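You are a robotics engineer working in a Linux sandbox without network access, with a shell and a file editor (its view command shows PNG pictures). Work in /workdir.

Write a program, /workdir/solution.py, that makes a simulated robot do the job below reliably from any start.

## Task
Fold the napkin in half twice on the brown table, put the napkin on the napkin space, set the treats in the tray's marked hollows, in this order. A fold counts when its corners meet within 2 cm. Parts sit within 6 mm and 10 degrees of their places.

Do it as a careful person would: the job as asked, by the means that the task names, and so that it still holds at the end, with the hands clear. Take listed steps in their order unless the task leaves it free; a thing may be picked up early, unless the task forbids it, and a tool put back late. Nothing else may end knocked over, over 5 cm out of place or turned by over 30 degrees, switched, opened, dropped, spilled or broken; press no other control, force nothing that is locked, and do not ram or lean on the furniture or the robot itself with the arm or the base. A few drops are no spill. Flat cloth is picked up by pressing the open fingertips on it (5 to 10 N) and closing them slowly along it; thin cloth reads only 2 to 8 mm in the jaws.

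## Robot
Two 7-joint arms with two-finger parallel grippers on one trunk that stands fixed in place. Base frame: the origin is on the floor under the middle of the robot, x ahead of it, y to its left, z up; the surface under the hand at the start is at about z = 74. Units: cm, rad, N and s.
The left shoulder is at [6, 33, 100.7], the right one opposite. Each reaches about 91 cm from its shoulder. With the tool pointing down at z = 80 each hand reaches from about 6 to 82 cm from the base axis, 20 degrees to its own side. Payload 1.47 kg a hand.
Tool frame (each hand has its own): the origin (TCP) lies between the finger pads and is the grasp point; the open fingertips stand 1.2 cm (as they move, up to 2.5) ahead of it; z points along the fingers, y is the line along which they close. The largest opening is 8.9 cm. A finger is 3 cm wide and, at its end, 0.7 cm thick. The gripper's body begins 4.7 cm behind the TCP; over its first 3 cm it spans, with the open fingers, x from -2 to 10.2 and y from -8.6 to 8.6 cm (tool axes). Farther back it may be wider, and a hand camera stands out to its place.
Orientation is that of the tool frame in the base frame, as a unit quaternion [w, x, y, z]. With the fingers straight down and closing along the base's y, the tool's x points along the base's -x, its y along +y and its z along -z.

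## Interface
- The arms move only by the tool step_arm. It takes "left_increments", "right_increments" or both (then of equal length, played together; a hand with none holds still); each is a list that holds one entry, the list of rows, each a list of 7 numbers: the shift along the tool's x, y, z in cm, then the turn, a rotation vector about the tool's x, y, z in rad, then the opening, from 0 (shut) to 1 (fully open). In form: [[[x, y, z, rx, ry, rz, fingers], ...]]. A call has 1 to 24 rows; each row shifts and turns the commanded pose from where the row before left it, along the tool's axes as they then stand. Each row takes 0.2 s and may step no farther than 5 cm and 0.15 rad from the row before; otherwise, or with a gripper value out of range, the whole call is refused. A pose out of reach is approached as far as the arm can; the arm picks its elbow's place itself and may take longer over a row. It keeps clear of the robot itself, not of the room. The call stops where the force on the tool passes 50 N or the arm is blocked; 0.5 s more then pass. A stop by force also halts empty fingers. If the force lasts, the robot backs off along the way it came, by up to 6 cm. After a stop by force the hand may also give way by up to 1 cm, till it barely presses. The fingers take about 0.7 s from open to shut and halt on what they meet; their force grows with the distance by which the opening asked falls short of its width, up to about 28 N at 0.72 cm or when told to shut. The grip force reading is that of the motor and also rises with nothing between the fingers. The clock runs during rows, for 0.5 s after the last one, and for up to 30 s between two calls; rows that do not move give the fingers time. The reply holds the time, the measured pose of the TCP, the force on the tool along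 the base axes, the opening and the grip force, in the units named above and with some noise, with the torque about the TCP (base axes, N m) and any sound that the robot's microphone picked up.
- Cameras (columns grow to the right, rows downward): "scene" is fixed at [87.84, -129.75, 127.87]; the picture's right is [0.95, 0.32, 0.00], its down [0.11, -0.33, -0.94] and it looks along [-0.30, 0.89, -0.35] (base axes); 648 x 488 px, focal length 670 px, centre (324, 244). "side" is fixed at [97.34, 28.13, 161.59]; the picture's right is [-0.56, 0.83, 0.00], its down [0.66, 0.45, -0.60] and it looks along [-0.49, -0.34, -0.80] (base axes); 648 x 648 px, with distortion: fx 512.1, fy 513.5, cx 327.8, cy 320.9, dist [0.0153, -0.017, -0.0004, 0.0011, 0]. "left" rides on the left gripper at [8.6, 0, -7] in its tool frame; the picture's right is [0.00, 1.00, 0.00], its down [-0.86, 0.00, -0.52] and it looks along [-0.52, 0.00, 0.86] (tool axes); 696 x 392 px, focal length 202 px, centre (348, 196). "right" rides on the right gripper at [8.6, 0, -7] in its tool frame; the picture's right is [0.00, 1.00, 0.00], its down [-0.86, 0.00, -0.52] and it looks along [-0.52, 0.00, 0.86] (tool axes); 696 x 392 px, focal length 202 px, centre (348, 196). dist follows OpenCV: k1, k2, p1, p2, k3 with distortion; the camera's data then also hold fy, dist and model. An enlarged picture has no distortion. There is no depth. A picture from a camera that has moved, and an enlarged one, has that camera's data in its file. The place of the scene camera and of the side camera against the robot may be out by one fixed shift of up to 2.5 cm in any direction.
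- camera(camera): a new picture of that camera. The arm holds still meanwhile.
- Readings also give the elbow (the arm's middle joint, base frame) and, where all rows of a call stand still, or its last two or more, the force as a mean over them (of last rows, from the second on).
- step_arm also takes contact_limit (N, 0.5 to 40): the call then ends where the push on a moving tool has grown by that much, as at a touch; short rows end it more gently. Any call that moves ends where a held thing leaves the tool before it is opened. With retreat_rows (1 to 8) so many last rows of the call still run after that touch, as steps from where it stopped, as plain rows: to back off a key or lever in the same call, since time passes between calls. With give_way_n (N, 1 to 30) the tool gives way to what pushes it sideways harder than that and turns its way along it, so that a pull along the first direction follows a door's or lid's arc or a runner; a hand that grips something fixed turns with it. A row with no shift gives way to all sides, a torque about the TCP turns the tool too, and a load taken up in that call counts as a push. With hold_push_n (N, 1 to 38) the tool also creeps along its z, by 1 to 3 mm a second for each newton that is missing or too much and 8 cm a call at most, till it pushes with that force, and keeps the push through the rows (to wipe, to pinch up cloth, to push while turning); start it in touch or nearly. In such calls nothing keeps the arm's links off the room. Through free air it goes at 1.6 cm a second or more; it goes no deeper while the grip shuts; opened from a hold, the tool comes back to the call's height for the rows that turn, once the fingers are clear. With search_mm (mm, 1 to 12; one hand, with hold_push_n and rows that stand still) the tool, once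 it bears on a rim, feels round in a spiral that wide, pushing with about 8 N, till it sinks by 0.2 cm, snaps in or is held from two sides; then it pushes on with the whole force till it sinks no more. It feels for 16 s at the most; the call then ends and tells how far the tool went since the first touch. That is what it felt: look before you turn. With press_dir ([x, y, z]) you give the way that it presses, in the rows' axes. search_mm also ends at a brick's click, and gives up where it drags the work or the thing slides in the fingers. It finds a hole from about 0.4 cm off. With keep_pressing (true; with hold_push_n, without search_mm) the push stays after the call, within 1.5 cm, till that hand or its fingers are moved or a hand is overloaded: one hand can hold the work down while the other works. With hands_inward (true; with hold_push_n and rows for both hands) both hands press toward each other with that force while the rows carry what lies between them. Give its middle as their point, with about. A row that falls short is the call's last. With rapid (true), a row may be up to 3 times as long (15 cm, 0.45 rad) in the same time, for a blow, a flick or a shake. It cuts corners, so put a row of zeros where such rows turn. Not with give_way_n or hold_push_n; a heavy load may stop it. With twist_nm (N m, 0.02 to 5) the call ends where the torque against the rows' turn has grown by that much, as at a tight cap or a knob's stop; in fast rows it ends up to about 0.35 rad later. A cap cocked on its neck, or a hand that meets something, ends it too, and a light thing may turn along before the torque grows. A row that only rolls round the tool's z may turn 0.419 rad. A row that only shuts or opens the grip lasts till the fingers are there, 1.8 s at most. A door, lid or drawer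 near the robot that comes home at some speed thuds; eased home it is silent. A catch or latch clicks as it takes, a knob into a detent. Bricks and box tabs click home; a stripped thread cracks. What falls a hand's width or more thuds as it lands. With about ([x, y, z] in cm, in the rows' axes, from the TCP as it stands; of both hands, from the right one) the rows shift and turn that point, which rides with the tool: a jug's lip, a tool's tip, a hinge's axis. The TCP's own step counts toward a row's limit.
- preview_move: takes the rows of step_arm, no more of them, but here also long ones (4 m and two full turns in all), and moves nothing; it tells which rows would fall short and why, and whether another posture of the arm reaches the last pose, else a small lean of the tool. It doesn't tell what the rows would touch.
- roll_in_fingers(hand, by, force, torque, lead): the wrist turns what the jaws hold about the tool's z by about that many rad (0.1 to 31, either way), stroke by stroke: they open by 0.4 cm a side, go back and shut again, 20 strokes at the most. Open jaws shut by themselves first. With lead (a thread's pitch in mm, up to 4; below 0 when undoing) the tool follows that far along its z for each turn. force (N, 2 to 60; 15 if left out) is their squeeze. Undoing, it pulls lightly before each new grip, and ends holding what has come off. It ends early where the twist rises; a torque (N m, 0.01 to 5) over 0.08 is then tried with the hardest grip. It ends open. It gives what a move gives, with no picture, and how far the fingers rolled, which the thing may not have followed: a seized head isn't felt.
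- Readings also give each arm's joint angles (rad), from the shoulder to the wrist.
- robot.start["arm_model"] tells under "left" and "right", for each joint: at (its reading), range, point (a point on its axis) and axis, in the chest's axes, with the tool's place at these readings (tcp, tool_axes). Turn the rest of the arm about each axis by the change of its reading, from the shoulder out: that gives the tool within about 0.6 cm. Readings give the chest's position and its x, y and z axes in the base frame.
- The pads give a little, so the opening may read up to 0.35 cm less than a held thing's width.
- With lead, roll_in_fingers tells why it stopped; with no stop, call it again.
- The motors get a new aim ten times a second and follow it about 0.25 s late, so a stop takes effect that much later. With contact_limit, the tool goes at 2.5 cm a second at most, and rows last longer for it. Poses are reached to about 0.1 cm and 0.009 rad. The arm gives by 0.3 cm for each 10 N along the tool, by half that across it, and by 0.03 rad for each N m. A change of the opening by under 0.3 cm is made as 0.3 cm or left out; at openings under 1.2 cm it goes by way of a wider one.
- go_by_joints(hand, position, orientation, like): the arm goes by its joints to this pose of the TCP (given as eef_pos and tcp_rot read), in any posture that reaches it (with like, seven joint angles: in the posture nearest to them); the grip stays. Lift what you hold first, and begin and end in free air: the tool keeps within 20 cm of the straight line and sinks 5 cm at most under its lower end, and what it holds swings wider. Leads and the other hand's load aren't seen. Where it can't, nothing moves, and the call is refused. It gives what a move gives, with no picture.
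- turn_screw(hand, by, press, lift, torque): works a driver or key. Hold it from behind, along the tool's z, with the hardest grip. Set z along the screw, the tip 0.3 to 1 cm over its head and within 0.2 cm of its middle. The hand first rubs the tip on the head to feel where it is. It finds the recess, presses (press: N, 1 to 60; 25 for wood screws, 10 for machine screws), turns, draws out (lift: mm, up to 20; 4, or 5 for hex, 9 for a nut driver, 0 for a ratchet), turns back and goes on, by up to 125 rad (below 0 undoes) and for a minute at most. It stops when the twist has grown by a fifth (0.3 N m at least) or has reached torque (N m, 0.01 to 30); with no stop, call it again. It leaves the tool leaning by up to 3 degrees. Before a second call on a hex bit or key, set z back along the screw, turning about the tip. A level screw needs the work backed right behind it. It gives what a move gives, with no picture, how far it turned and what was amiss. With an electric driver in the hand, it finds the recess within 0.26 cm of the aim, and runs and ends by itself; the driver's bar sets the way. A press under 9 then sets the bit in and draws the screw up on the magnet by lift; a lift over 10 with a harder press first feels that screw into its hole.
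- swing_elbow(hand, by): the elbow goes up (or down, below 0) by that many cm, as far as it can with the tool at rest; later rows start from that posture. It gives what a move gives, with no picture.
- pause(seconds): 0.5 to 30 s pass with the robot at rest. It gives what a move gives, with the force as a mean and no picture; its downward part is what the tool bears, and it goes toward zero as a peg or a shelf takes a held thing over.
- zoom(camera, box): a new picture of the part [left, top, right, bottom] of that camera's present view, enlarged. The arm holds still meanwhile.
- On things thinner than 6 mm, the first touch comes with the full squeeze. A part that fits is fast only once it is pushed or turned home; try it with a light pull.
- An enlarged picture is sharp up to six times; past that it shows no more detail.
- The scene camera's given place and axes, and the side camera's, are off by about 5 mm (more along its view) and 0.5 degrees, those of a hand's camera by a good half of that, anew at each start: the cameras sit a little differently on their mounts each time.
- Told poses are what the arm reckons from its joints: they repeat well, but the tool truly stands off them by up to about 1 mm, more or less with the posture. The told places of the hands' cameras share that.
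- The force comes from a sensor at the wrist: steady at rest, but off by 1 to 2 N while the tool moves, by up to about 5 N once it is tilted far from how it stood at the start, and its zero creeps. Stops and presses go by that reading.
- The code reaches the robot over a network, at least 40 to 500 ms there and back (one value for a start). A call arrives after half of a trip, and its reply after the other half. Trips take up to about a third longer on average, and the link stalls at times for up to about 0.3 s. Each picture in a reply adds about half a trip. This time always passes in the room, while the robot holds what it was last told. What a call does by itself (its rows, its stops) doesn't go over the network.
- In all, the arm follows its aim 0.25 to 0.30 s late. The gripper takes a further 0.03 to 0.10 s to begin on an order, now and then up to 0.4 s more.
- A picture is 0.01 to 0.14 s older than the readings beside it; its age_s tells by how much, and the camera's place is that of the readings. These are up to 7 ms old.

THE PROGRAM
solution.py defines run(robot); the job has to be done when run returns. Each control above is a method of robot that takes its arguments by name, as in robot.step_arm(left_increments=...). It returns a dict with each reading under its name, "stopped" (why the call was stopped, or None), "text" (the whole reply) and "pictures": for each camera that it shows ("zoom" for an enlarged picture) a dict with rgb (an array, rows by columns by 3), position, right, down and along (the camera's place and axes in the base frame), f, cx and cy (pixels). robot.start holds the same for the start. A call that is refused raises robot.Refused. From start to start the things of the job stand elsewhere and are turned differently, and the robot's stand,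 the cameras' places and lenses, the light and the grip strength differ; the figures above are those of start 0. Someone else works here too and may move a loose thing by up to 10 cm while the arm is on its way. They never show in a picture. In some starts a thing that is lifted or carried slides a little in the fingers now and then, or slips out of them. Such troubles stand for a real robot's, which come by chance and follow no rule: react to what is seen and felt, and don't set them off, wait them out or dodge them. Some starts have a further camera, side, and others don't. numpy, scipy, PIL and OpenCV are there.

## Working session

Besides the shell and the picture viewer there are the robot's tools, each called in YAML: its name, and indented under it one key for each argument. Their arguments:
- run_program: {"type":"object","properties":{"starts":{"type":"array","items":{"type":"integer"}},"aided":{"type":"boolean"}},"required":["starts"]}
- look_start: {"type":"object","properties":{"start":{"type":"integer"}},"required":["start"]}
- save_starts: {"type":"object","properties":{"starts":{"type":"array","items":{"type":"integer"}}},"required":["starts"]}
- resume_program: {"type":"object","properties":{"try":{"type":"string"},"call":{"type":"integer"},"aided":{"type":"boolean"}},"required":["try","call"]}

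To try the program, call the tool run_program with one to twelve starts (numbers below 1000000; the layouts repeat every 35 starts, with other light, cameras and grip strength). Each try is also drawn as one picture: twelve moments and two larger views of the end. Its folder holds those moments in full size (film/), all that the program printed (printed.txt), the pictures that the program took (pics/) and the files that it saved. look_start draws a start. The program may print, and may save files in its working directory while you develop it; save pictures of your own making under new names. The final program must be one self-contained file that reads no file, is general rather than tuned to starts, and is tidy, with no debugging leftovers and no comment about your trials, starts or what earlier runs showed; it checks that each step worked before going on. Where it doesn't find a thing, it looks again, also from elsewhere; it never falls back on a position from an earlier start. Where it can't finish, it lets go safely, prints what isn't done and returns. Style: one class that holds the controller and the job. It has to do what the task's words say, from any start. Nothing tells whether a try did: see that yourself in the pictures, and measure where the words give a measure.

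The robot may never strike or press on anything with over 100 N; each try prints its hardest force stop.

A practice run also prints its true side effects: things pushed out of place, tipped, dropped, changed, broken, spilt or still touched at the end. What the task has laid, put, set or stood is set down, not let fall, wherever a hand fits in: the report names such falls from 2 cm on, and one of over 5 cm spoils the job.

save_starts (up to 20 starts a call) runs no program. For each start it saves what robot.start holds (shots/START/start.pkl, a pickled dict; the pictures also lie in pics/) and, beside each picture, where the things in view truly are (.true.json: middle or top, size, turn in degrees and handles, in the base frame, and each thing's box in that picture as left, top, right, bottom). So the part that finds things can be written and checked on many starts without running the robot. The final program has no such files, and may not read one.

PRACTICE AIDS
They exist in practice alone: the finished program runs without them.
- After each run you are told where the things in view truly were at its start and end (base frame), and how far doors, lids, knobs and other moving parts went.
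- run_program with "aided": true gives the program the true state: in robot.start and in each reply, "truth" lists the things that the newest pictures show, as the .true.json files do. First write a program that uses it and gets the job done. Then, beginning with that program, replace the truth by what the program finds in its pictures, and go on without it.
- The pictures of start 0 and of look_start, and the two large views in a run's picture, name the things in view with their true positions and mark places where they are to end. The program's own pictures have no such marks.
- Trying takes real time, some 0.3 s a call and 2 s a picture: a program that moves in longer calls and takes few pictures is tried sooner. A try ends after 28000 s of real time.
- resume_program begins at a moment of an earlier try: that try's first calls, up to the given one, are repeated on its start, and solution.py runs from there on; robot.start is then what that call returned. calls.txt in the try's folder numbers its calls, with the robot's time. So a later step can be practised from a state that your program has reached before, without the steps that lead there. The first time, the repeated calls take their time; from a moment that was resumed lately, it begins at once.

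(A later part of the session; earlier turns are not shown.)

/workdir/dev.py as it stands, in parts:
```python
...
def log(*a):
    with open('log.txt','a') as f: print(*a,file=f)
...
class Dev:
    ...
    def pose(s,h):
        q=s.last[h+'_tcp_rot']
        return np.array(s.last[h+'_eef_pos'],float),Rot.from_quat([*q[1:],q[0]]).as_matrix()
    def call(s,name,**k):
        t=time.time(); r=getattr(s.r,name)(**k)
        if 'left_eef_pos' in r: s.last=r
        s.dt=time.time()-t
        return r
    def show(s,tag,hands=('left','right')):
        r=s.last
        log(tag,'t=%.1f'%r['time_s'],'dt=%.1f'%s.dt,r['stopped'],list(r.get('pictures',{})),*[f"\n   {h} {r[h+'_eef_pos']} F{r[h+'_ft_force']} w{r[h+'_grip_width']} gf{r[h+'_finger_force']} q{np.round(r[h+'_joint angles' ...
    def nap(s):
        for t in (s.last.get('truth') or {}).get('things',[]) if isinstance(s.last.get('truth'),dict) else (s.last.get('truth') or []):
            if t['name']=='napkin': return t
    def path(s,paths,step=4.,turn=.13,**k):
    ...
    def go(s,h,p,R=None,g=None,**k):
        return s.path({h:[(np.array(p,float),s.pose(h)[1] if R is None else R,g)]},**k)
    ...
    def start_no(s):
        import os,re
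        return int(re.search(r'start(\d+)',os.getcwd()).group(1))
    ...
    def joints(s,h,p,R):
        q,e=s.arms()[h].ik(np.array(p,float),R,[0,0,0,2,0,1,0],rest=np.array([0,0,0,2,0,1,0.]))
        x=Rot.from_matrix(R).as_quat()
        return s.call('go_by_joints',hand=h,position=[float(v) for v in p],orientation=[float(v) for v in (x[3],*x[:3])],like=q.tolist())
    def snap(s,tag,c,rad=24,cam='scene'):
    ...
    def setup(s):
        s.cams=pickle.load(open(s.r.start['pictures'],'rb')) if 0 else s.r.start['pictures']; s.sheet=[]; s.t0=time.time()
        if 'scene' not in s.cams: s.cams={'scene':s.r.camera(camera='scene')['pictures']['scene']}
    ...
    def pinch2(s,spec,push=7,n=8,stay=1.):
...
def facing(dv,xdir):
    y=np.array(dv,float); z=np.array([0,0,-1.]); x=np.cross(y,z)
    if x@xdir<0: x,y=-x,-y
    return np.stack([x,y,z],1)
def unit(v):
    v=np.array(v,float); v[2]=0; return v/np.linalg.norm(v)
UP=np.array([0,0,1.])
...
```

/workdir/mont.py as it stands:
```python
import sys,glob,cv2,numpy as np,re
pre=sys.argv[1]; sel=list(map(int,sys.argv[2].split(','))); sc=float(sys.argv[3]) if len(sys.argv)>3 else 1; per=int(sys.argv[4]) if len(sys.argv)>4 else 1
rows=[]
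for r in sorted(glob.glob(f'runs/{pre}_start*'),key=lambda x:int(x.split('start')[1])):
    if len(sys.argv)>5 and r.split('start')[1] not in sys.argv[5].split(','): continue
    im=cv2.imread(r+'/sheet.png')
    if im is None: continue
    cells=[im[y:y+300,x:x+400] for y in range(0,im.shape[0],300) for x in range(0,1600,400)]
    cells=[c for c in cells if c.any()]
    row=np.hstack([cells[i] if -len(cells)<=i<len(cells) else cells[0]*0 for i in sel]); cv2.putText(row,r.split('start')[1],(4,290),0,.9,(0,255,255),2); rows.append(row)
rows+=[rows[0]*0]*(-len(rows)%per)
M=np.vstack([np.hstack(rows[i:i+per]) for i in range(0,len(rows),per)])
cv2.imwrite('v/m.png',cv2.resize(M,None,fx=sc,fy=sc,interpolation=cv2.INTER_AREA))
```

View /workdir/v/m.png

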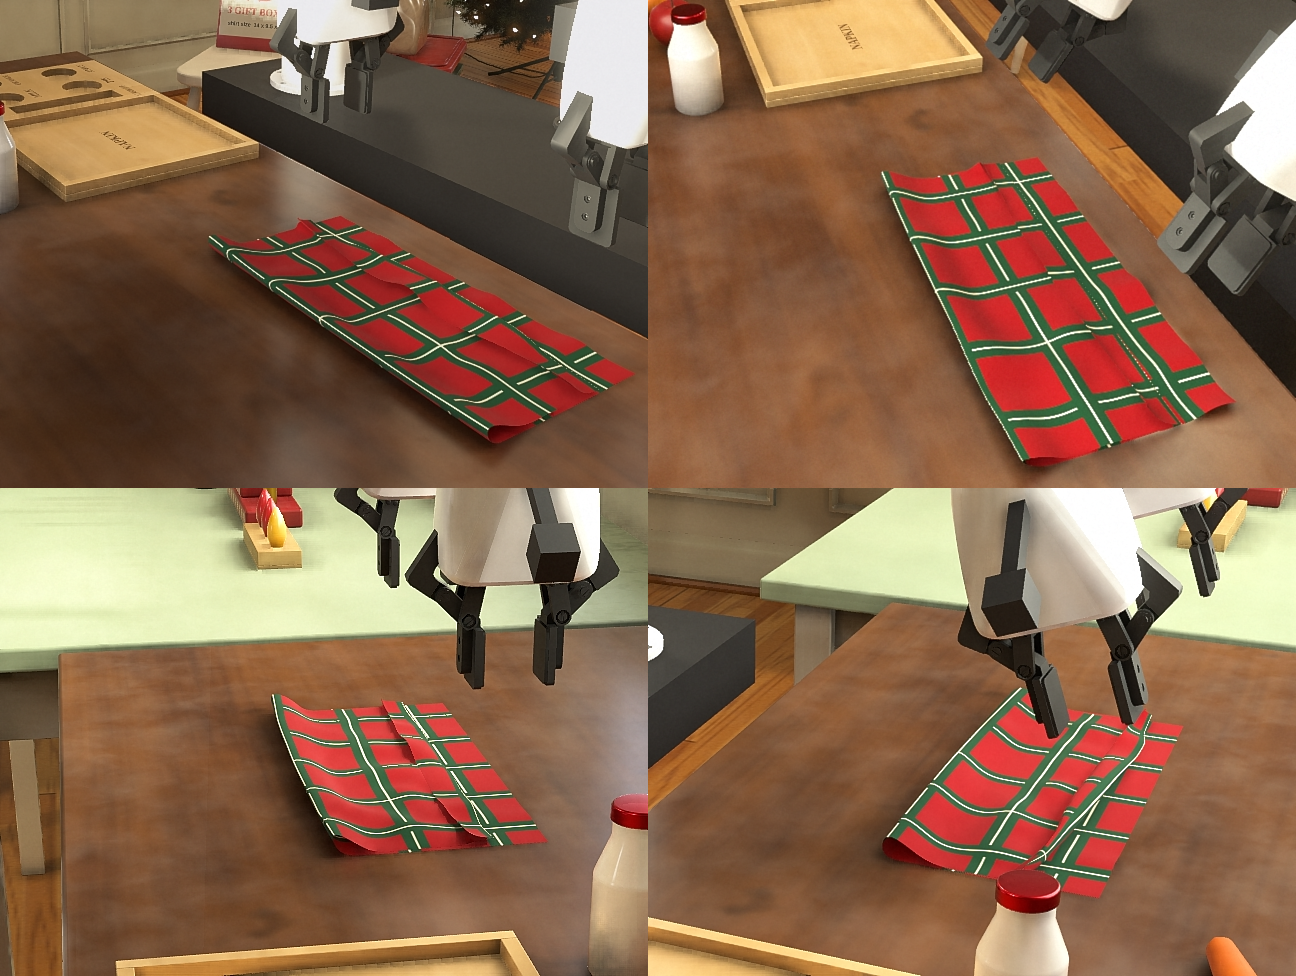

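```bash
cd /workdir
cat >> dev.py <<'E'
def lay(tip0,end,e,R,Lh,tilt=0,extra=2.,zend=74.7,n=8):
    # tip0: present tip; end: final tip xy; e: laying direction
    ax=np.cross(UP,e); a=np.r_[end[:2],74]-e*(Lh+extra+2)
    pts=[(np.r_[tip0[:2],74+Lh+3],0),(a+UP*(Lh+2.5),0),(a+e*2+UP*(Lh-.3),0)]
    for f in np.linspace(0,1,n+1)[1:]:
        pts.append((a+e*(2+(Lh+extra)*(1-(1-f)**1.4))+UP*((Lh-.3)*(1-f)+(zend-74)*f),f))
    out=[]
    for p,f in pts:
        Ri=Rot.from_rotvec(ax*np.radians(tilt)*f).as_matrix()@R
        out.append((p-2.5*Ri[:,2],Ri,None))
    return out
def gaps(c,pairs): return [np.round(c[a]-c[b],1).tolist() for a,b in pairs]
E
cat > solution.py <<'E'
import sys; sys.path.insert(0,'/workdir')
from dev import *
# w, v0, dirsign, tilt, w2, off2 (from free edges), tilt2
V=[(4.5,2,-1,0,5,8,0),(5,4,-1,0,6,5,0),(4.5,2,1,0,5,3,0),(5,3,1,25,7,7,25),(6,2.5,-1,20,6,6,30)]
def run(robot):
    d=Dev(robot); d.setup(); v=V[(d.start_no()-9)//35]; w,v0,sg,tilt,w2,off,tilt2=v
    c=np.array(d.nap()['own_corners']); mid=c.mean(0); C=mid+[0,0,5]
    ex=unit(c[2]+c[3]-c[0]-c[1]); ey=np.cross(UP,ex); spec={}; ctr={}
    for h,m,s in(('left',(c[0]+c[3])/2,-1),('right',(c[1]+c[2])/2,1)):
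        ctr[h]=m+s*ey*v0; R=facing(ex,-s*ey); spec[h]=(ctr[h]+ex*w/2,ex,w,R); d.joints(h,[*ctr[h][:2],95],R)
    ws=d.pinch2(spec,stay=0)
    Lh=16-w/2; e=ex*sg
    P={h:lay(ctr[h],ctr[h]+e*5.5,e,spec[h][3],Lh,tilt) for h in spec}
    d.path({h:P[h][:2] for h in P},step=2.5); d.snap('hang',C)
    d.path({h:P[h][2:] for h in P},step=2.5); d.snap('laid',C)
    d.path({h:[(P[h][-1][0],P[h][-1][1],g) for g in(.15,.3,.45,.45)]+[(P[h][-1][0]+e*2+[0,0,1.5],P[h][-1][1],None),(P[h][-1][0]+e*3+[0,0,15],P[h][-1][1],None)] for h in P},step=4)
    d.go('right',[40,-25,100],step=5); d.snap('open',C); c=d.oc
    g1=gaps(c,((0,3),(1,2)))
    h='left'; m=c.mean(0)+e*off; R=facing(ey,ex)
    d.go(h,[*m[:2],88],R); ws+=d.pinch2({h:(m+ey*w2/2,ey,w2,R)},stay=0); d.snap('pinch2',C)
    P=lay(m,m+ey*5.5,ey,R,16-w2/2,tilt2,zend=75)
    d.path({h:P[:2]},step=2.5); d.snap('hang2',C)
    d.path({h:P[2:]},step=2.5); d.snap('laid2',C)
    d.path({h:[(P[-1][0],P[-1][1],g) for g in(.15,.3,.45,.45)]+[(P[-1][0]+ey*2+[0,0,1.5],P[-1][1],None),(P[-1][0]+ey*3+[0,0,15],P[-1][1],None)]},step=4)
    d.snap('open2',C,16); d.snap('open2',C,16,'side'); c=d.oc
    print(v,ws,'fold1',g1,'fold2',gaps(c,((0,3),(1,2),(0,1),(3,2))),'real %.0f'%(time.time()-d.t0))
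E
```

```text
(no output)
```

run_program:
  starts: [9,44,79,114,149]
  aided: true

```text
start 9: the program ran to its end; ended at 51 s after 22 calls; force stops 0; side effects: none; picture: runs/008_start9/film.png
truly, at the start (base frame, cm): napkin middle [44.9, 19.4, 74.2], its own corners [[28.7, 34.8, 74.0], [29.0, 3.7, 74.0], [60.9, 3.6, 74.1], [60.6, 35.5, 74.0]], 100% lying open; brown table top [61.0, -5.0, 74.0], turned -90.0 degrees; napkin space top [40.6, -24.9, 74.8], turned -90.0 degrees; wooden treat tray middle [40.6, -34.0, 74.9], turned -90.0 degrees; small milk bottle middle [58.3, -16.3, 79.2], turned -78.0 degrees; mince pie middle [67.8, -21.0, 75.4], turned -178.0 degrees; small orange middle [61.1, -39.9, 76.2], turned 114.0 degrees; small apple middle [58.9, -31.1, 76.4], turned -89.0 degrees; carrot middle [68.6, -6.7, 75.1], turned 22.0 degrees
truly, at the end (base frame, cm): napkin middle [44.9, 19.6, 74.4], its own corners [[51.4, 11.7, 74.1], [50.4, 13.4, 74.1], [52.7, 11.8, 74.0], [51.4, 12.3, 74.0]], 25% lying open; brown table top [61.0, -5.0, 74.0], turned -90.0 degrees; napkin space top [40.6, -24.9, 74.8], turned -90.0 degrees; wooden treat tray middle [40.6, -34.0, 74.9], turned -90.0 degrees; small milk bottle middle [58.3, -16.3, 79.2], turned -78.0 degrees; mince pie middle [67.8, -21.0, 75.4], turned -178.0 degrees; small orange middle [61.1, -39.9, 76.2], turned 114.0 degrees; small apple middle [58.9, -31.1, 76.4], turned -89.0 degrees; carrot middle [68.6, -6.7, 75.1], turned 22.0 degrees; green greeting card middle [87.0, 23.0, 79.3], turned -96.0 degrees
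(4.5, 2, -1, 0, 5, 8, 0) [0.14, 0.14, 0.14] fold1 [[-0.3, 0.2, 0.0], [-0.4, 0.2, -0.1]] fold2 [[0.0, -0.6, 0.1], [-2.3, 1.6, 0.1], [1.0, -1.7, 0.0], [-1.3, 0.5, 0.0]] real 332

start 44: the program ran to its end; ended at 54 s after 22 calls; force stops 0; side effects: none; picture: runs/008_start44/film.png
truly, at the start (base frame, cm): napkin middle [44.9, 19.4, 74.2], its own corners [[28.7, 34.8, 74.0], [29.0, 3.7, 74.0], [60.9, 3.6, 74.1], [60.6, 35.5, 74.0]], 100% lying open; brown table top [61.0, -5.0, 74.0], turned -90.0 degrees; napkin space top [40.6, -24.9, 74.8], turned -90.0 degrees; wooden treat tray middle [40.6, -34.0, 74.9], turned -90.0 degrees; small milk bottle middle [58.3, -16.3, 79.2], turned -78.0 degrees; mince pie middle [67.8, -21.0, 75.4], turned -178.0 degrees; small orange middle [61.1, -39.9, 76.2], turned 114.0 degrees; small apple middle [58.9, -31.1, 76.4], turned -89.0 degrees; carrot middle [68.6, -6.7, 75.1], turned 22.0 degrees
truly, at the end (base frame, cm): napkin middle [45.0, 19.7, 74.7], its own corners [[51.8, 12.0, 74.1], [52.8, 13.1, 74.1], [53.6, 13.0, 74.0], [50.9, 12.3, 74.0]], 23% lying open; brown table top [61.0, -5.0, 74.0], turned -90.0 degrees; napkin space top [40.6, -24.9, 74.8], turned -90.0 degrees; wooden treat tray middle [40.6, -34.0, 74.9], turned -90.0 degrees; small milk bottle middle [58.3, -16.3, 79.2], turned -78.0 degrees; mince pie middle [67.8, -21.0, 75.4], turned -178.0 degrees; small orange middle [61.1, -39.9, 76.2], turned 114.0 degrees; small apple middle [58.9, -31.1, 76.4], turned -89.0 degrees; carrot middle [68.6, -6.7, 75.1], turned 22.0 degrees; green greeting card middle [87.0, 23.0, 79.3], turned -96.0 degrees; red greeting card middle [87.0, 39.0, 79.3], turned -76.0 degrees
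(5, 4, -1, 0, 6, 5, 0) [0.16, 0.16, 0.24] fold1 [[-0.4, 0.7, -0.1], [-0.4, 0.4, -0.1]] fold2 [[0.8, -0.3, 0.1], [-0.8, 0.2, 0.0], [-1.0, -1.1, 0.0], [-2.6, -0.6, -0.1]] real 353

start 79: the program ran to its end; ended at 53 s after 22 calls; force stops 0; side effects: none; picture: runs/008_start79/film.png
truly, at the start (base frame, cm): napkin middle [44.9, 19.4, 74.2], its own corners [[28.6, 34.8, 74.0], [29.0, 3.7, 74.0], [60.9, 3.6, 74.1], [60.6, 35.6, 74.0]], 100% lying open; brown table top [61.0, -5.0, 74.0], turned -90.0 degrees; napkin space top [40.6, -24.9, 74.8], turned -90.0 degrees; wooden treat tray middle [40.7, -34.0, 74.9], turned -90.0 degrees; small milk bottle middle [58.3, -16.3, 79.2], turned -78.0 degrees; mince pie middle [67.8, -21.0, 75.4], turned -178.0 degrees; small orange middle [61.1, -39.9, 76.2], turned 114.0 degrees; small apple middle [58.9, -31.1, 76.4], turned -89.0 degrees; carrot middle [68.6, -6.7, 75.1], turned 22.0 degrees
truly, at the end (base frame, cm): napkin middle [42.1, 17.1, 75.6], its own corners [[34.3, 13.6, 74.4], [35.1, 11.7, 74.3], [35.4, 6.5, 74.0], [37.9, 26.7, 74.0]], 24% lying open; brown table top [61.0, -5.0, 74.0], turned -90.0 degrees; napkin space top [40.6, -24.9, 74.8], turned -90.0 degrees; wooden treat tray middle [40.7, -34.0, 74.9], turned -90.0 degrees; small milk bottle middle [58.3, -16.3, 79.2], turned -78.0 degrees; mince pie middle [67.8, -21.0, 75.4], turned -178.0 degrees; small orange middle [61.1, -39.9, 76.2], turned 114.0 degrees; small apple middle [58.9, -31.1, 76.4], turned -89.0 degrees; carrot middle [68.6, -6.7, 75.1], turned 22.0 degrees
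(4.5, 2, 1, 0, 5, 3, 0) [0.15, 0.15, 0.15] fold1 [[-0.5, 0.1, 0.2], [-0.2, 0.3, 0.0]] fold2 [[-3.6, -13.1, 0.4], [-0.3, 5.2, 0.3], [-0.8, 1.9, 0.1], [2.5, 20.2, 0.0]] real 341

start 114: the program ran to its end; ended at 55 s after 22 calls; force stops 0; side effects: none; picture: runs/008_start114/film.png
truly, at the start (base frame, cm): napkin middle [44.9, 19.4, 74.2], its own corners [[28.7, 34.8, 74.0], [29.0, 3.7, 74.0], [60.9, 3.6, 74.1], [60.6, 35.5, 74.0]], 100% lying open; brown table top [61.0, -5.0, 74.0], turned -90.0 degrees; napkin space top [40.6, -24.9, 74.8], turned -90.0 degrees; wooden treat tray middle [40.6, -34.0, 74.9], turned -90.0 degrees; small milk bottle middle [58.3, -16.3, 79.2], turned -78.0 degrees; mince pie middle [67.8, -21.0, 75.4], turned -178.0 degrees; small orange middle [61.1, -39.9, 76.2], turned 114.0 degrees; small apple middle [58.9, -31.1, 76.4], turned -89.0 degrees; carrot middle [68.6, -6.7, 75.1], turned 22.0 degrees
truly, at the end (base frame, cm): napkin middle [44.5, 20.5, 74.7], its own corners [[35.6, 15.1, 74.0], [37.7, 12.6, 74.1], [37.0, 12.8, 74.0], [38.5, 12.8, 74.0]], 24% lying open; brown table top [61.0, -5.0, 74.0], turned -90.0 degrees; napkin space top [40.6, -24.9, 74.8], turned -90.0 degrees; wooden treat tray middle [40.6, -34.0, 74.9], turned -90.0 degrees; small milk bottle middle [58.3, -16.3, 79.2], turned -78.0 degrees; mince pie middle [67.8, -21.0, 75.4], turned -178.0 degrees; small orange middle [61.1, -39.9, 76.2], turned 114.0 degrees; small apple middle [58.9, -31.1, 76.4], turned -89.0 degrees; carrot middle [68.6, -6.7, 75.1], turned 22.0 degrees
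(5, 3, 1, 25, 7, 7, 25) [0.16, 0.16, 0.32] fold1 [[-1.1, -0.4, 0.2], [0.0, 0.2, 0.1]] fold2 [[-2.9, 2.3, 0.0], [0.7, -0.2, 0.1], [-2.1, 2.5, -0.1], [1.5, 0.0, 0.0]] real 382

start 149: the program ran to its end; ended at 51 s after 22 calls; force stops 0; side effects: none; picture: runs/008_start149/film.png
truly, at the start (base frame, cm): napkin middle [44.9, 19.4, 74.2], its own corners [[28.7, 34.8, 74.0], [29.0, 3.7, 74.0], [60.9, 3.6, 74.1], [60.6, 35.5, 74.0]], 100% lying open; brown table top [61.0, -5.0, 74.0], turned -90.0 degrees; napkin space top [40.6, -24.9, 74.8], turned -90.0 degrees; wooden treat tray middle [40.6, -34.0, 74.9], turned -90.0 degrees; small milk bottle middle [58.3, -16.3, 79.2], turned -78.0 degrees; mince pie middle [67.8, -21.0, 75.4], turned -178.0 degrees; small orange middle [61.1, -39.9, 76.2], turned 114.0 degrees; small apple middle [58.9, -31.1, 76.4], turned -89.0 degrees; carrot middle [68.6, -6.7, 75.1], turned 22.0 degrees
truly, at the end (base frame, cm): napkin middle [45.3, 19.8, 74.7], its own corners [[52.2, 12.7, 74.0], [52.1, 13.0, 74.1], [53.8, 12.6, 74.0], [52.8, 14.0, 74.0]], 23% lying open; brown table top [61.0, -5.0, 74.0], turned -90.0 degrees; napkin space top [40.6, -24.9, 74.8], turned -90.0 degrees; wooden treat tray middle [40.6, -34.0, 74.9], turned -90.0 degrees; small milk bottle middle [58.3, -16.3, 79.2], turned -78.0 degrees; mince pie middle [67.8, -21.0, 75.4], turned -178.0 degrees; small orange middle [61.1, -39.9, 76.2], turned 114.0 degrees; small apple middle [58.9, -31.1, 76.4], turned -89.0 degrees; carrot middle [68.6, -6.7, 75.1], turned 22.0 degrees; green greeting card middle [87.0, 23.0, 79.3], turned -96.0 degrees; red greeting card middle [87.0, 39.0, 79.3], turned -76.0 degrees
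(6, 2.5, -1, 20, 6, 6, 30) [0.16, 0.16, 0.21] fold1 [[-0.9, 0.2, -0.1], [-1.4, 0.6, 0.2]] fold2 [[-0.6, -1.3, 0.0], [-1.7, 0.4, 0.1], [0.1, -0.3, -0.1], [-1.0, 1.4, 0.0]] real 340
```

```bash
cd /workdir; python3 mont.py 008 0,2,4,5,6,7 0.8 1
```

```text
(no output)
```

View /workdir/v/m.png

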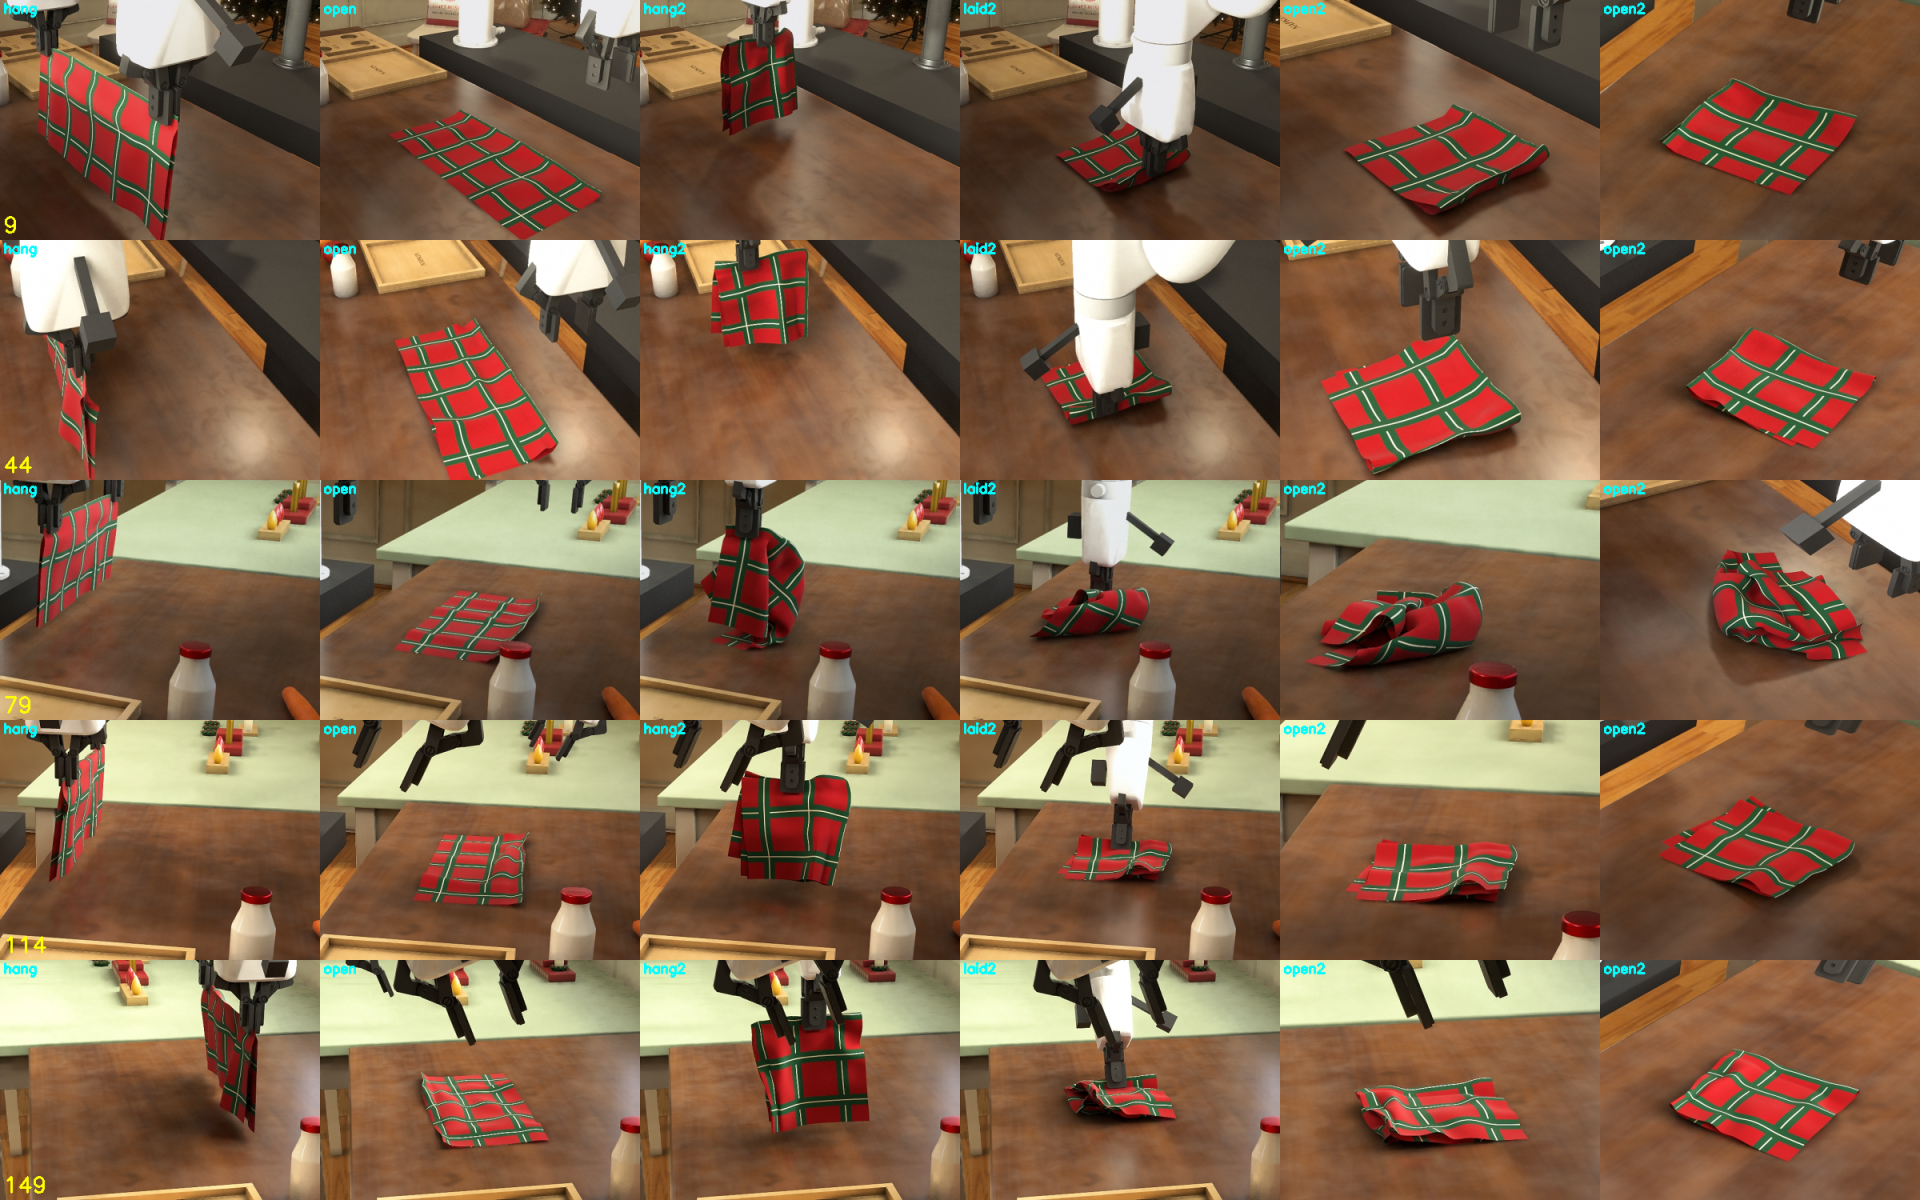

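```bash
cd /workdir
for s in 9 44 114 149; do echo $s; grep "^open \|^pinch2\|^hang2\|^laid2\|^open2" runs/008_start$s/log.txt | head -5 | sed 's/t=.*real [0-9]* //' | cut -c1-130; grep -A1 "^pinch t" runs/008_start$s/log.txt | tail -1 | cut -c1-70; done
```

```text
9
open [[52.1, 35.7, 74.0], [52.5, 3.8, 74.0], [52.9, 3.6, 74.1], [52.4, 35.5, 74.0]] top 75.5 open 0.5 ctr [45.1, 19.5, 74.2]
pinch2 [[52.3, 33.2, 74.0], [52.4, 6.1, 74.0], [53.1, 6.1, 74.1], [52.6, 32.7, 74.1]] top 77.1 open 0.42 ctr [45.3, 19.5, 74.3]
hang2 [[51.7, 8.4, 75.6], [51.4, 8.3, 75.8], [52.5, 7.6, 76.1], [51.5, 9.0, 75.8]] top 91.6 open 0.07 ctr [45.0, 7.2, 83.7]
laid2 [[51.4, 11.6, 74.1], [50.4, 13.4, 74.1], [52.7, 11.8, 74.0], [51.3, 12.2, 74.0]] top 77.1 open 0.24 ctr [44.9, 19.5, 74.6]
open2 [[51.4, 11.7, 74.1], [50.4, 13.4, 74.1], [52.7, 11.8, 74.0], [51.4, 12.3, 74.0]] top 76.9 open 0.25 ctr [44.9, 19.6, 74.4]
   left [44.59, 19.52, 76.61] F[0.3, 0.4, 7.2] w0.14 gf27.7 q[0.18, 0.
44
open [[51.8, 35.4, 74.0], [52.0, 3.9, 74.0], [52.4, 3.5, 74.1], [52.2, 34.7, 74.1]] top 76.1 open 0.48 ctr [44.7, 19.3, 74.3]
pinch2 [[52.6, 32.2, 74.0], [52.8, 7.1, 74.0], [53.6, 7.2, 74.1], [53.0, 31.3, 74.1]] top 77.4 open 0.39 ctr [45.2, 19.3, 74.4]
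hang2 [[51.8, 8.5, 75.8], [51.9, 8.5, 76.8], [53.4, 6.0, 77.3], [50.9, 8.9, 75.8]] top 91.4 open 0.1 ctr [44.9, 7.6, 83.8]
laid2 [[51.8, 12.0, 74.1], [52.7, 13.1, 74.1], [53.5, 13.0, 74.1], [51.0, 12.3, 74.0]] top 77.5 open 0.21 ctr [45.0, 19.6, 74.9]
open2 [[51.8, 12.0, 74.1], [52.8, 13.0, 74.1], [53.6, 12.9, 74.0], [51.0, 12.3, 74.0]] top 77.3 open 0.23 ctr [45.0, 19.7, 74.7]
   left [47.25, 19.27, 76.57] F[0.5, -0.5, 5.5] w0.24 gf25.9 q[0.18, 0
114
open [[36.9, 35.4, 74.2], [37.0, 4.1, 74.1], [37.0, 3.9, 74.0], [38.0, 35.8, 74.0]] top 76.1 open 0.48 ctr [44.5, 19.6, 74.3]
pinch2 [[36.1, 31.0, 74.1], [37.2, 7.3, 74.1], [37.0, 7.2, 74.0], [37.6, 31.8, 74.0]] top 77.2 open 0.38 ctr [44.5, 19.5, 74.4]
hang2 [[35.1, 10.1, 78.4], [38.6, 7.4, 76.1], [37.2, 8.8, 76.0], [38.2, 8.7, 75.5]] top 91.0 open 0.11 ctr [44.4, 8.7, 83.7]
laid2 [[35.6, 15.1, 74.0], [37.8, 12.7, 74.1], [37.0, 12.9, 74.0], [38.5, 12.8, 74.0]] top 76.9 open 0.23 ctr [44.5, 20.5, 74.8]
open2 [[35.6, 15.1, 74.0], [37.7, 12.6, 74.1], [37.0, 12.8, 74.0], [38.5, 12.8, 74.0]] top 76.7 open 0.24 ctr [44.5, 20.5, 74.7]
   left [44.34, 19.77, 76.6] F[-0.5, -0.2, 7.8] w0.32 gf19.4 q[-0.03, 
149
open [[51.5, 35.5, 74.0], [51.9, 4.5, 74.4], [53.3, 3.9, 74.2], [52.4, 35.3, 74.1]] top 75.4 open 0.49 ctr [44.9, 19.5, 74.3]
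pinch2 [[52.1, 32.4, 74.0], [52.3, 7.4, 74.3], [54.0, 7.1, 74.3], [53.1, 31.8, 74.2]] top 76.2 open 0.38 ctr [45.3, 19.4, 74.4]
hang2 [[52.3, 8.4, 76.4], [51.8, 6.9, 76.7], [53.4, 4.7, 76.8], [52.4, 9.0, 76.9]] top 91.2 open 0.08 ctr [45.2, 7.9, 83.6]
laid2 [[51.8, 12.8, 74.1], [51.8, 13.0, 74.6], [53.3, 12.6, 74.2], [52.7, 14.6, 74.1]] top 79.6 open 0.21 ctr [45.4, 19.9, 75.4]
open2 [[52.2, 12.7, 74.0], [52.1, 13.0, 74.1], [53.8, 12.6, 74.0], [52.8, 14.0, 74.0]] top 76.6 open 0.23 ctr [45.3, 19.8, 74.7]
   left [46.45, 19.66, 76.58] F[0.5, 0.7, 5.7] w0.21 gf26.7 q[0.38, 0.
```

```bash
cd /workdir; cat >> dev.py <<'E'
def dirv(a): return np.array([np.cos(np.radians(a)),np.sin(np.radians(a)),0])
def pair(M,phi,half,tau,inward=False,pitch=0,e=None):
    # tip poses of both hands on a crease with middle M, direction phi (right->left)
    u=dirv(phi); n=np.cross(UP,u); out={}
    for h,s in(('left',1),('right',-1)):
        R=facing(n,u*(s if not(inward and h=='right') else -s))
        R=Rot.from_rotvec(n*np.radians(tau)*s).as_matrix()@R
        p=np.array(M,float)+u*s*half
        out[h]=(p-2.5*R[:,2]+UP*1.5*np.sin(np.radians(tau)),R,None)
    return out
def laypts(end,e,Lh,extra=2.,zend=74.7,n=8):
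    a=np.r_[end[:2],74]-e*(Lh+extra+2)
    pts=[a+UP*(Lh+2.5),a+e*2+UP*(Lh-.3)]
    for f in np.linspace(0,1,n+1)[1:]:
        pts.append(a+e*(2+(Lh+extra)*(1-(1-f)**1.4))+UP*((Lh-.3)*(1-f)+(zend-74)*f))
    return pts
def both(s,L,g=None,**k):
    return s.path({h:[(x[h][0],x[h][1],g if x[h][2] is None else x[h][2]) for x in L] for h in L[0]},**k)
def press(s,hands,w,push=7,n=8,to=0,pre=4):
    k={h+'_increments':[[[0,0,0,0,0,0,s.grip[h]]]*pre+[[0,0,0,0,0,0,float(g)] for g in np.linspace(s.grip[h],to/8.89,n+1)[1:]]+[[0,0,0,0,0,0,to/8.89]]*2] for h in hands}
    for h in hands: s.grip[h]=to/8.89
    s.call('step_arm',hold_push_n=push,**k); s.show('pinch',hands)
    return [s.last[h+'_grip_width'] for h in hands]
Dev.both=both; Dev.press=press
def withg(x,g): return {h:(v[0],v[1],g) for h,v in x.items()}
def at(M,z): return np.r_[np.array(M)[:2],z]
def spread(c): return round(max(np.linalg.norm(a-b) for a in c for b in c),1)
def ext(w): return np.interp(w,[0,3,4.5,6,7,8,8.9],[2.5,2.47,2.36,2.15,1.9,1.6,1.2])
E
cat > solution.py <<'E'
import sys; sys.path.insert(0,'/workdir')
from dev import *
# w2, tau, half, mode3, w3
V=[(7,12,6,'A',5),(6,12,6,'B',8.8),(8,15,5.5,'C',5),(7,8,6.2,'A',7),(7,15,5,'B',7),(6.5,12,6,'C',7)]
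H=('left','right')
def run(robot):
    d=Dev(robot); d.setup(); v=V[(d.start_no()-9)//35]; w2,tau,half,mode,w3=v; w=4.5
    c=np.array(d.nap()['own_corners']); M=c.mean(0); C=M+[0,0,5]
    u=c[0]+c[3]-c[1]-c[2]; phi=np.degrees(np.arctan2(u[1],u[0]))
    P=pair(at(M,92),phi,14,0,True)
    for h in H: d.joints(h,*P[h][:2])
    d.both([pair(at(M,z),phi,14,0,True) for z in(79,74.6)],w/8.89)
    ws=d.press(H,w); Lh=16-w/2; p1=20; e=dirv(p1+90); pts=laypts(M+e*5.5,e,Lh)
    L=[pair(at(M,pts[0][2]),phi,14,0,True)]+[pair(at(M+(pts[0]-M)*f,pts[0][2]),phi+(p1-phi)*f,14,0,True) for f in np.linspace(0,1,9)[1:]]
    d.both(L,step=2.5); d.show('turned'); d.snap('hang',C)
    d.both([pair(p,p1,14,0,True) for p in pts[1:]],step=2.5); d.show('laid')
    E=pair(pts[-1],p1,14,0,True)
    d.both([withg(E,g) for g in(.15,.3,.45,.45)]+[pair(pts[-1]+e*2+UP*1.5,p1,14,0,True),pair(pts[-1]+e*3+UP*14,p1,14,0,True)])
    d.snap('open',C); c=d.oc; g1=gaps(c,((0,3),(1,2)))
    u=c[0]+c[3]-c[1]-c[2]; p2=np.degrees(np.arctan2(u[1],u[0]))+90; M=c.mean(0)+dirv(p2)*7.7
    P=pair(at(M,88),p2,12,tau)
    d.both([{'left':(d.pose('left')[0]+[0,8,0],d.pose('left')[1],None),'right':(d.pose('right')[0]+[0,-16,0],d.pose('right')[1],None)}])
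    d.both([P,pair(at(M,80),p2,half,tau),pair(at(M,74.8-2.5+ext(w2)),p2,half,tau)],w2/8.89,turn=.15); d.show('pre2')
    ws+=d.press(H,w2,n=10); d.snap('pinch2',C)
    e=dirv(p2-90); Lh=16-w2/2; pts=laypts(M+e*(8-w2/2),e,Lh,zend=75)
    d.both([pair(p,p2,half,tau) for p in [at(M,pts[0][2]),pts[0]]],step=2.5); d.snap('hang2',C)
    d.both([pair(p,p2,half,tau) for p in pts[1:]],step=2.5)
    E=pair(pts[-1],p2,half,tau)
    d.both([withg(E,g) for g in(.15,.3,.45,.45)]+[pair(pts[-1]+e*2+UP*2,p2,half,tau),pair(pts[-1]+e*3+UP*10,p2,half+3,tau)])
    d.snap('open2',C,16); c=d.oc; s2=spread(c)
    M=c.mean(0)+dirv(p2)*7.7+e*7.7; T=np.array([40.6,-24.9,74.8])
    def one(p,ph): R=facing(dirv(ph-90),dirv(ph)); return {'left':(p-2.5*R[:,2],R,None)}
    F=(lambda p,ph:pair(p,ph,half-1,tau+3)) if mode=='C' else one
    if mode!='C': d.go('right',[45,-15,100],step=5); d.go('right',[40,-58,100],step=5)
    G=M if mode=='B' else M+e*(8.8-w3/2)
    d.both([F(at(G,80),p2),F(at(G,75-2.5+ext(w3)),p2)],w3/8.89); ws+=d.press(list(F(G,p2)),w3,n=10); d.snap('pinch3',C,16)
    e3=dirv(0)
    if mode=='B':
        d.both([F(at(G,86),p2)],step=2.5); d.snap('hang3',C)
        d.both([F(at(T,86),90),F(at(T,75.6),90)],step=3); d.press(['left'],0,push=5,to=w3,pre=3); d.both([F(at(T,88),90)])
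    else:
        Lh=15.5-(w3-1)/2-.5; pts=[p+UP*.8 for p in laypts(T+e3*(Lh-8),e3,Lh,extra=.5,zend=75)]
        d.both([F(at(G-e*5,82),p2),F(at(G-e*7,pts[0][2]+1),p2)],step=2.5); d.snap('hang3',C)
        d.both([F(pts[0]+UP,90)],step=3); d.both([F(p,90) for p in pts],step=2.5)
        d.both([withg(F(pts[-1],90),g) for g in(.15,.3,.4,.4)]+[F(pts[-1]+e3*1+UP*2,90),F(pts[-1]+e3*2+UP*12,90)])
    d.snap('end',T,16); d.snap('end',T,16,'side'); c=d.oc
    print(v,ws,'fold1',g1,'fold2',s2,'end',spread(c),'real %.0f'%(time.time()-d.t0))
E
```

```text
(no output)
```

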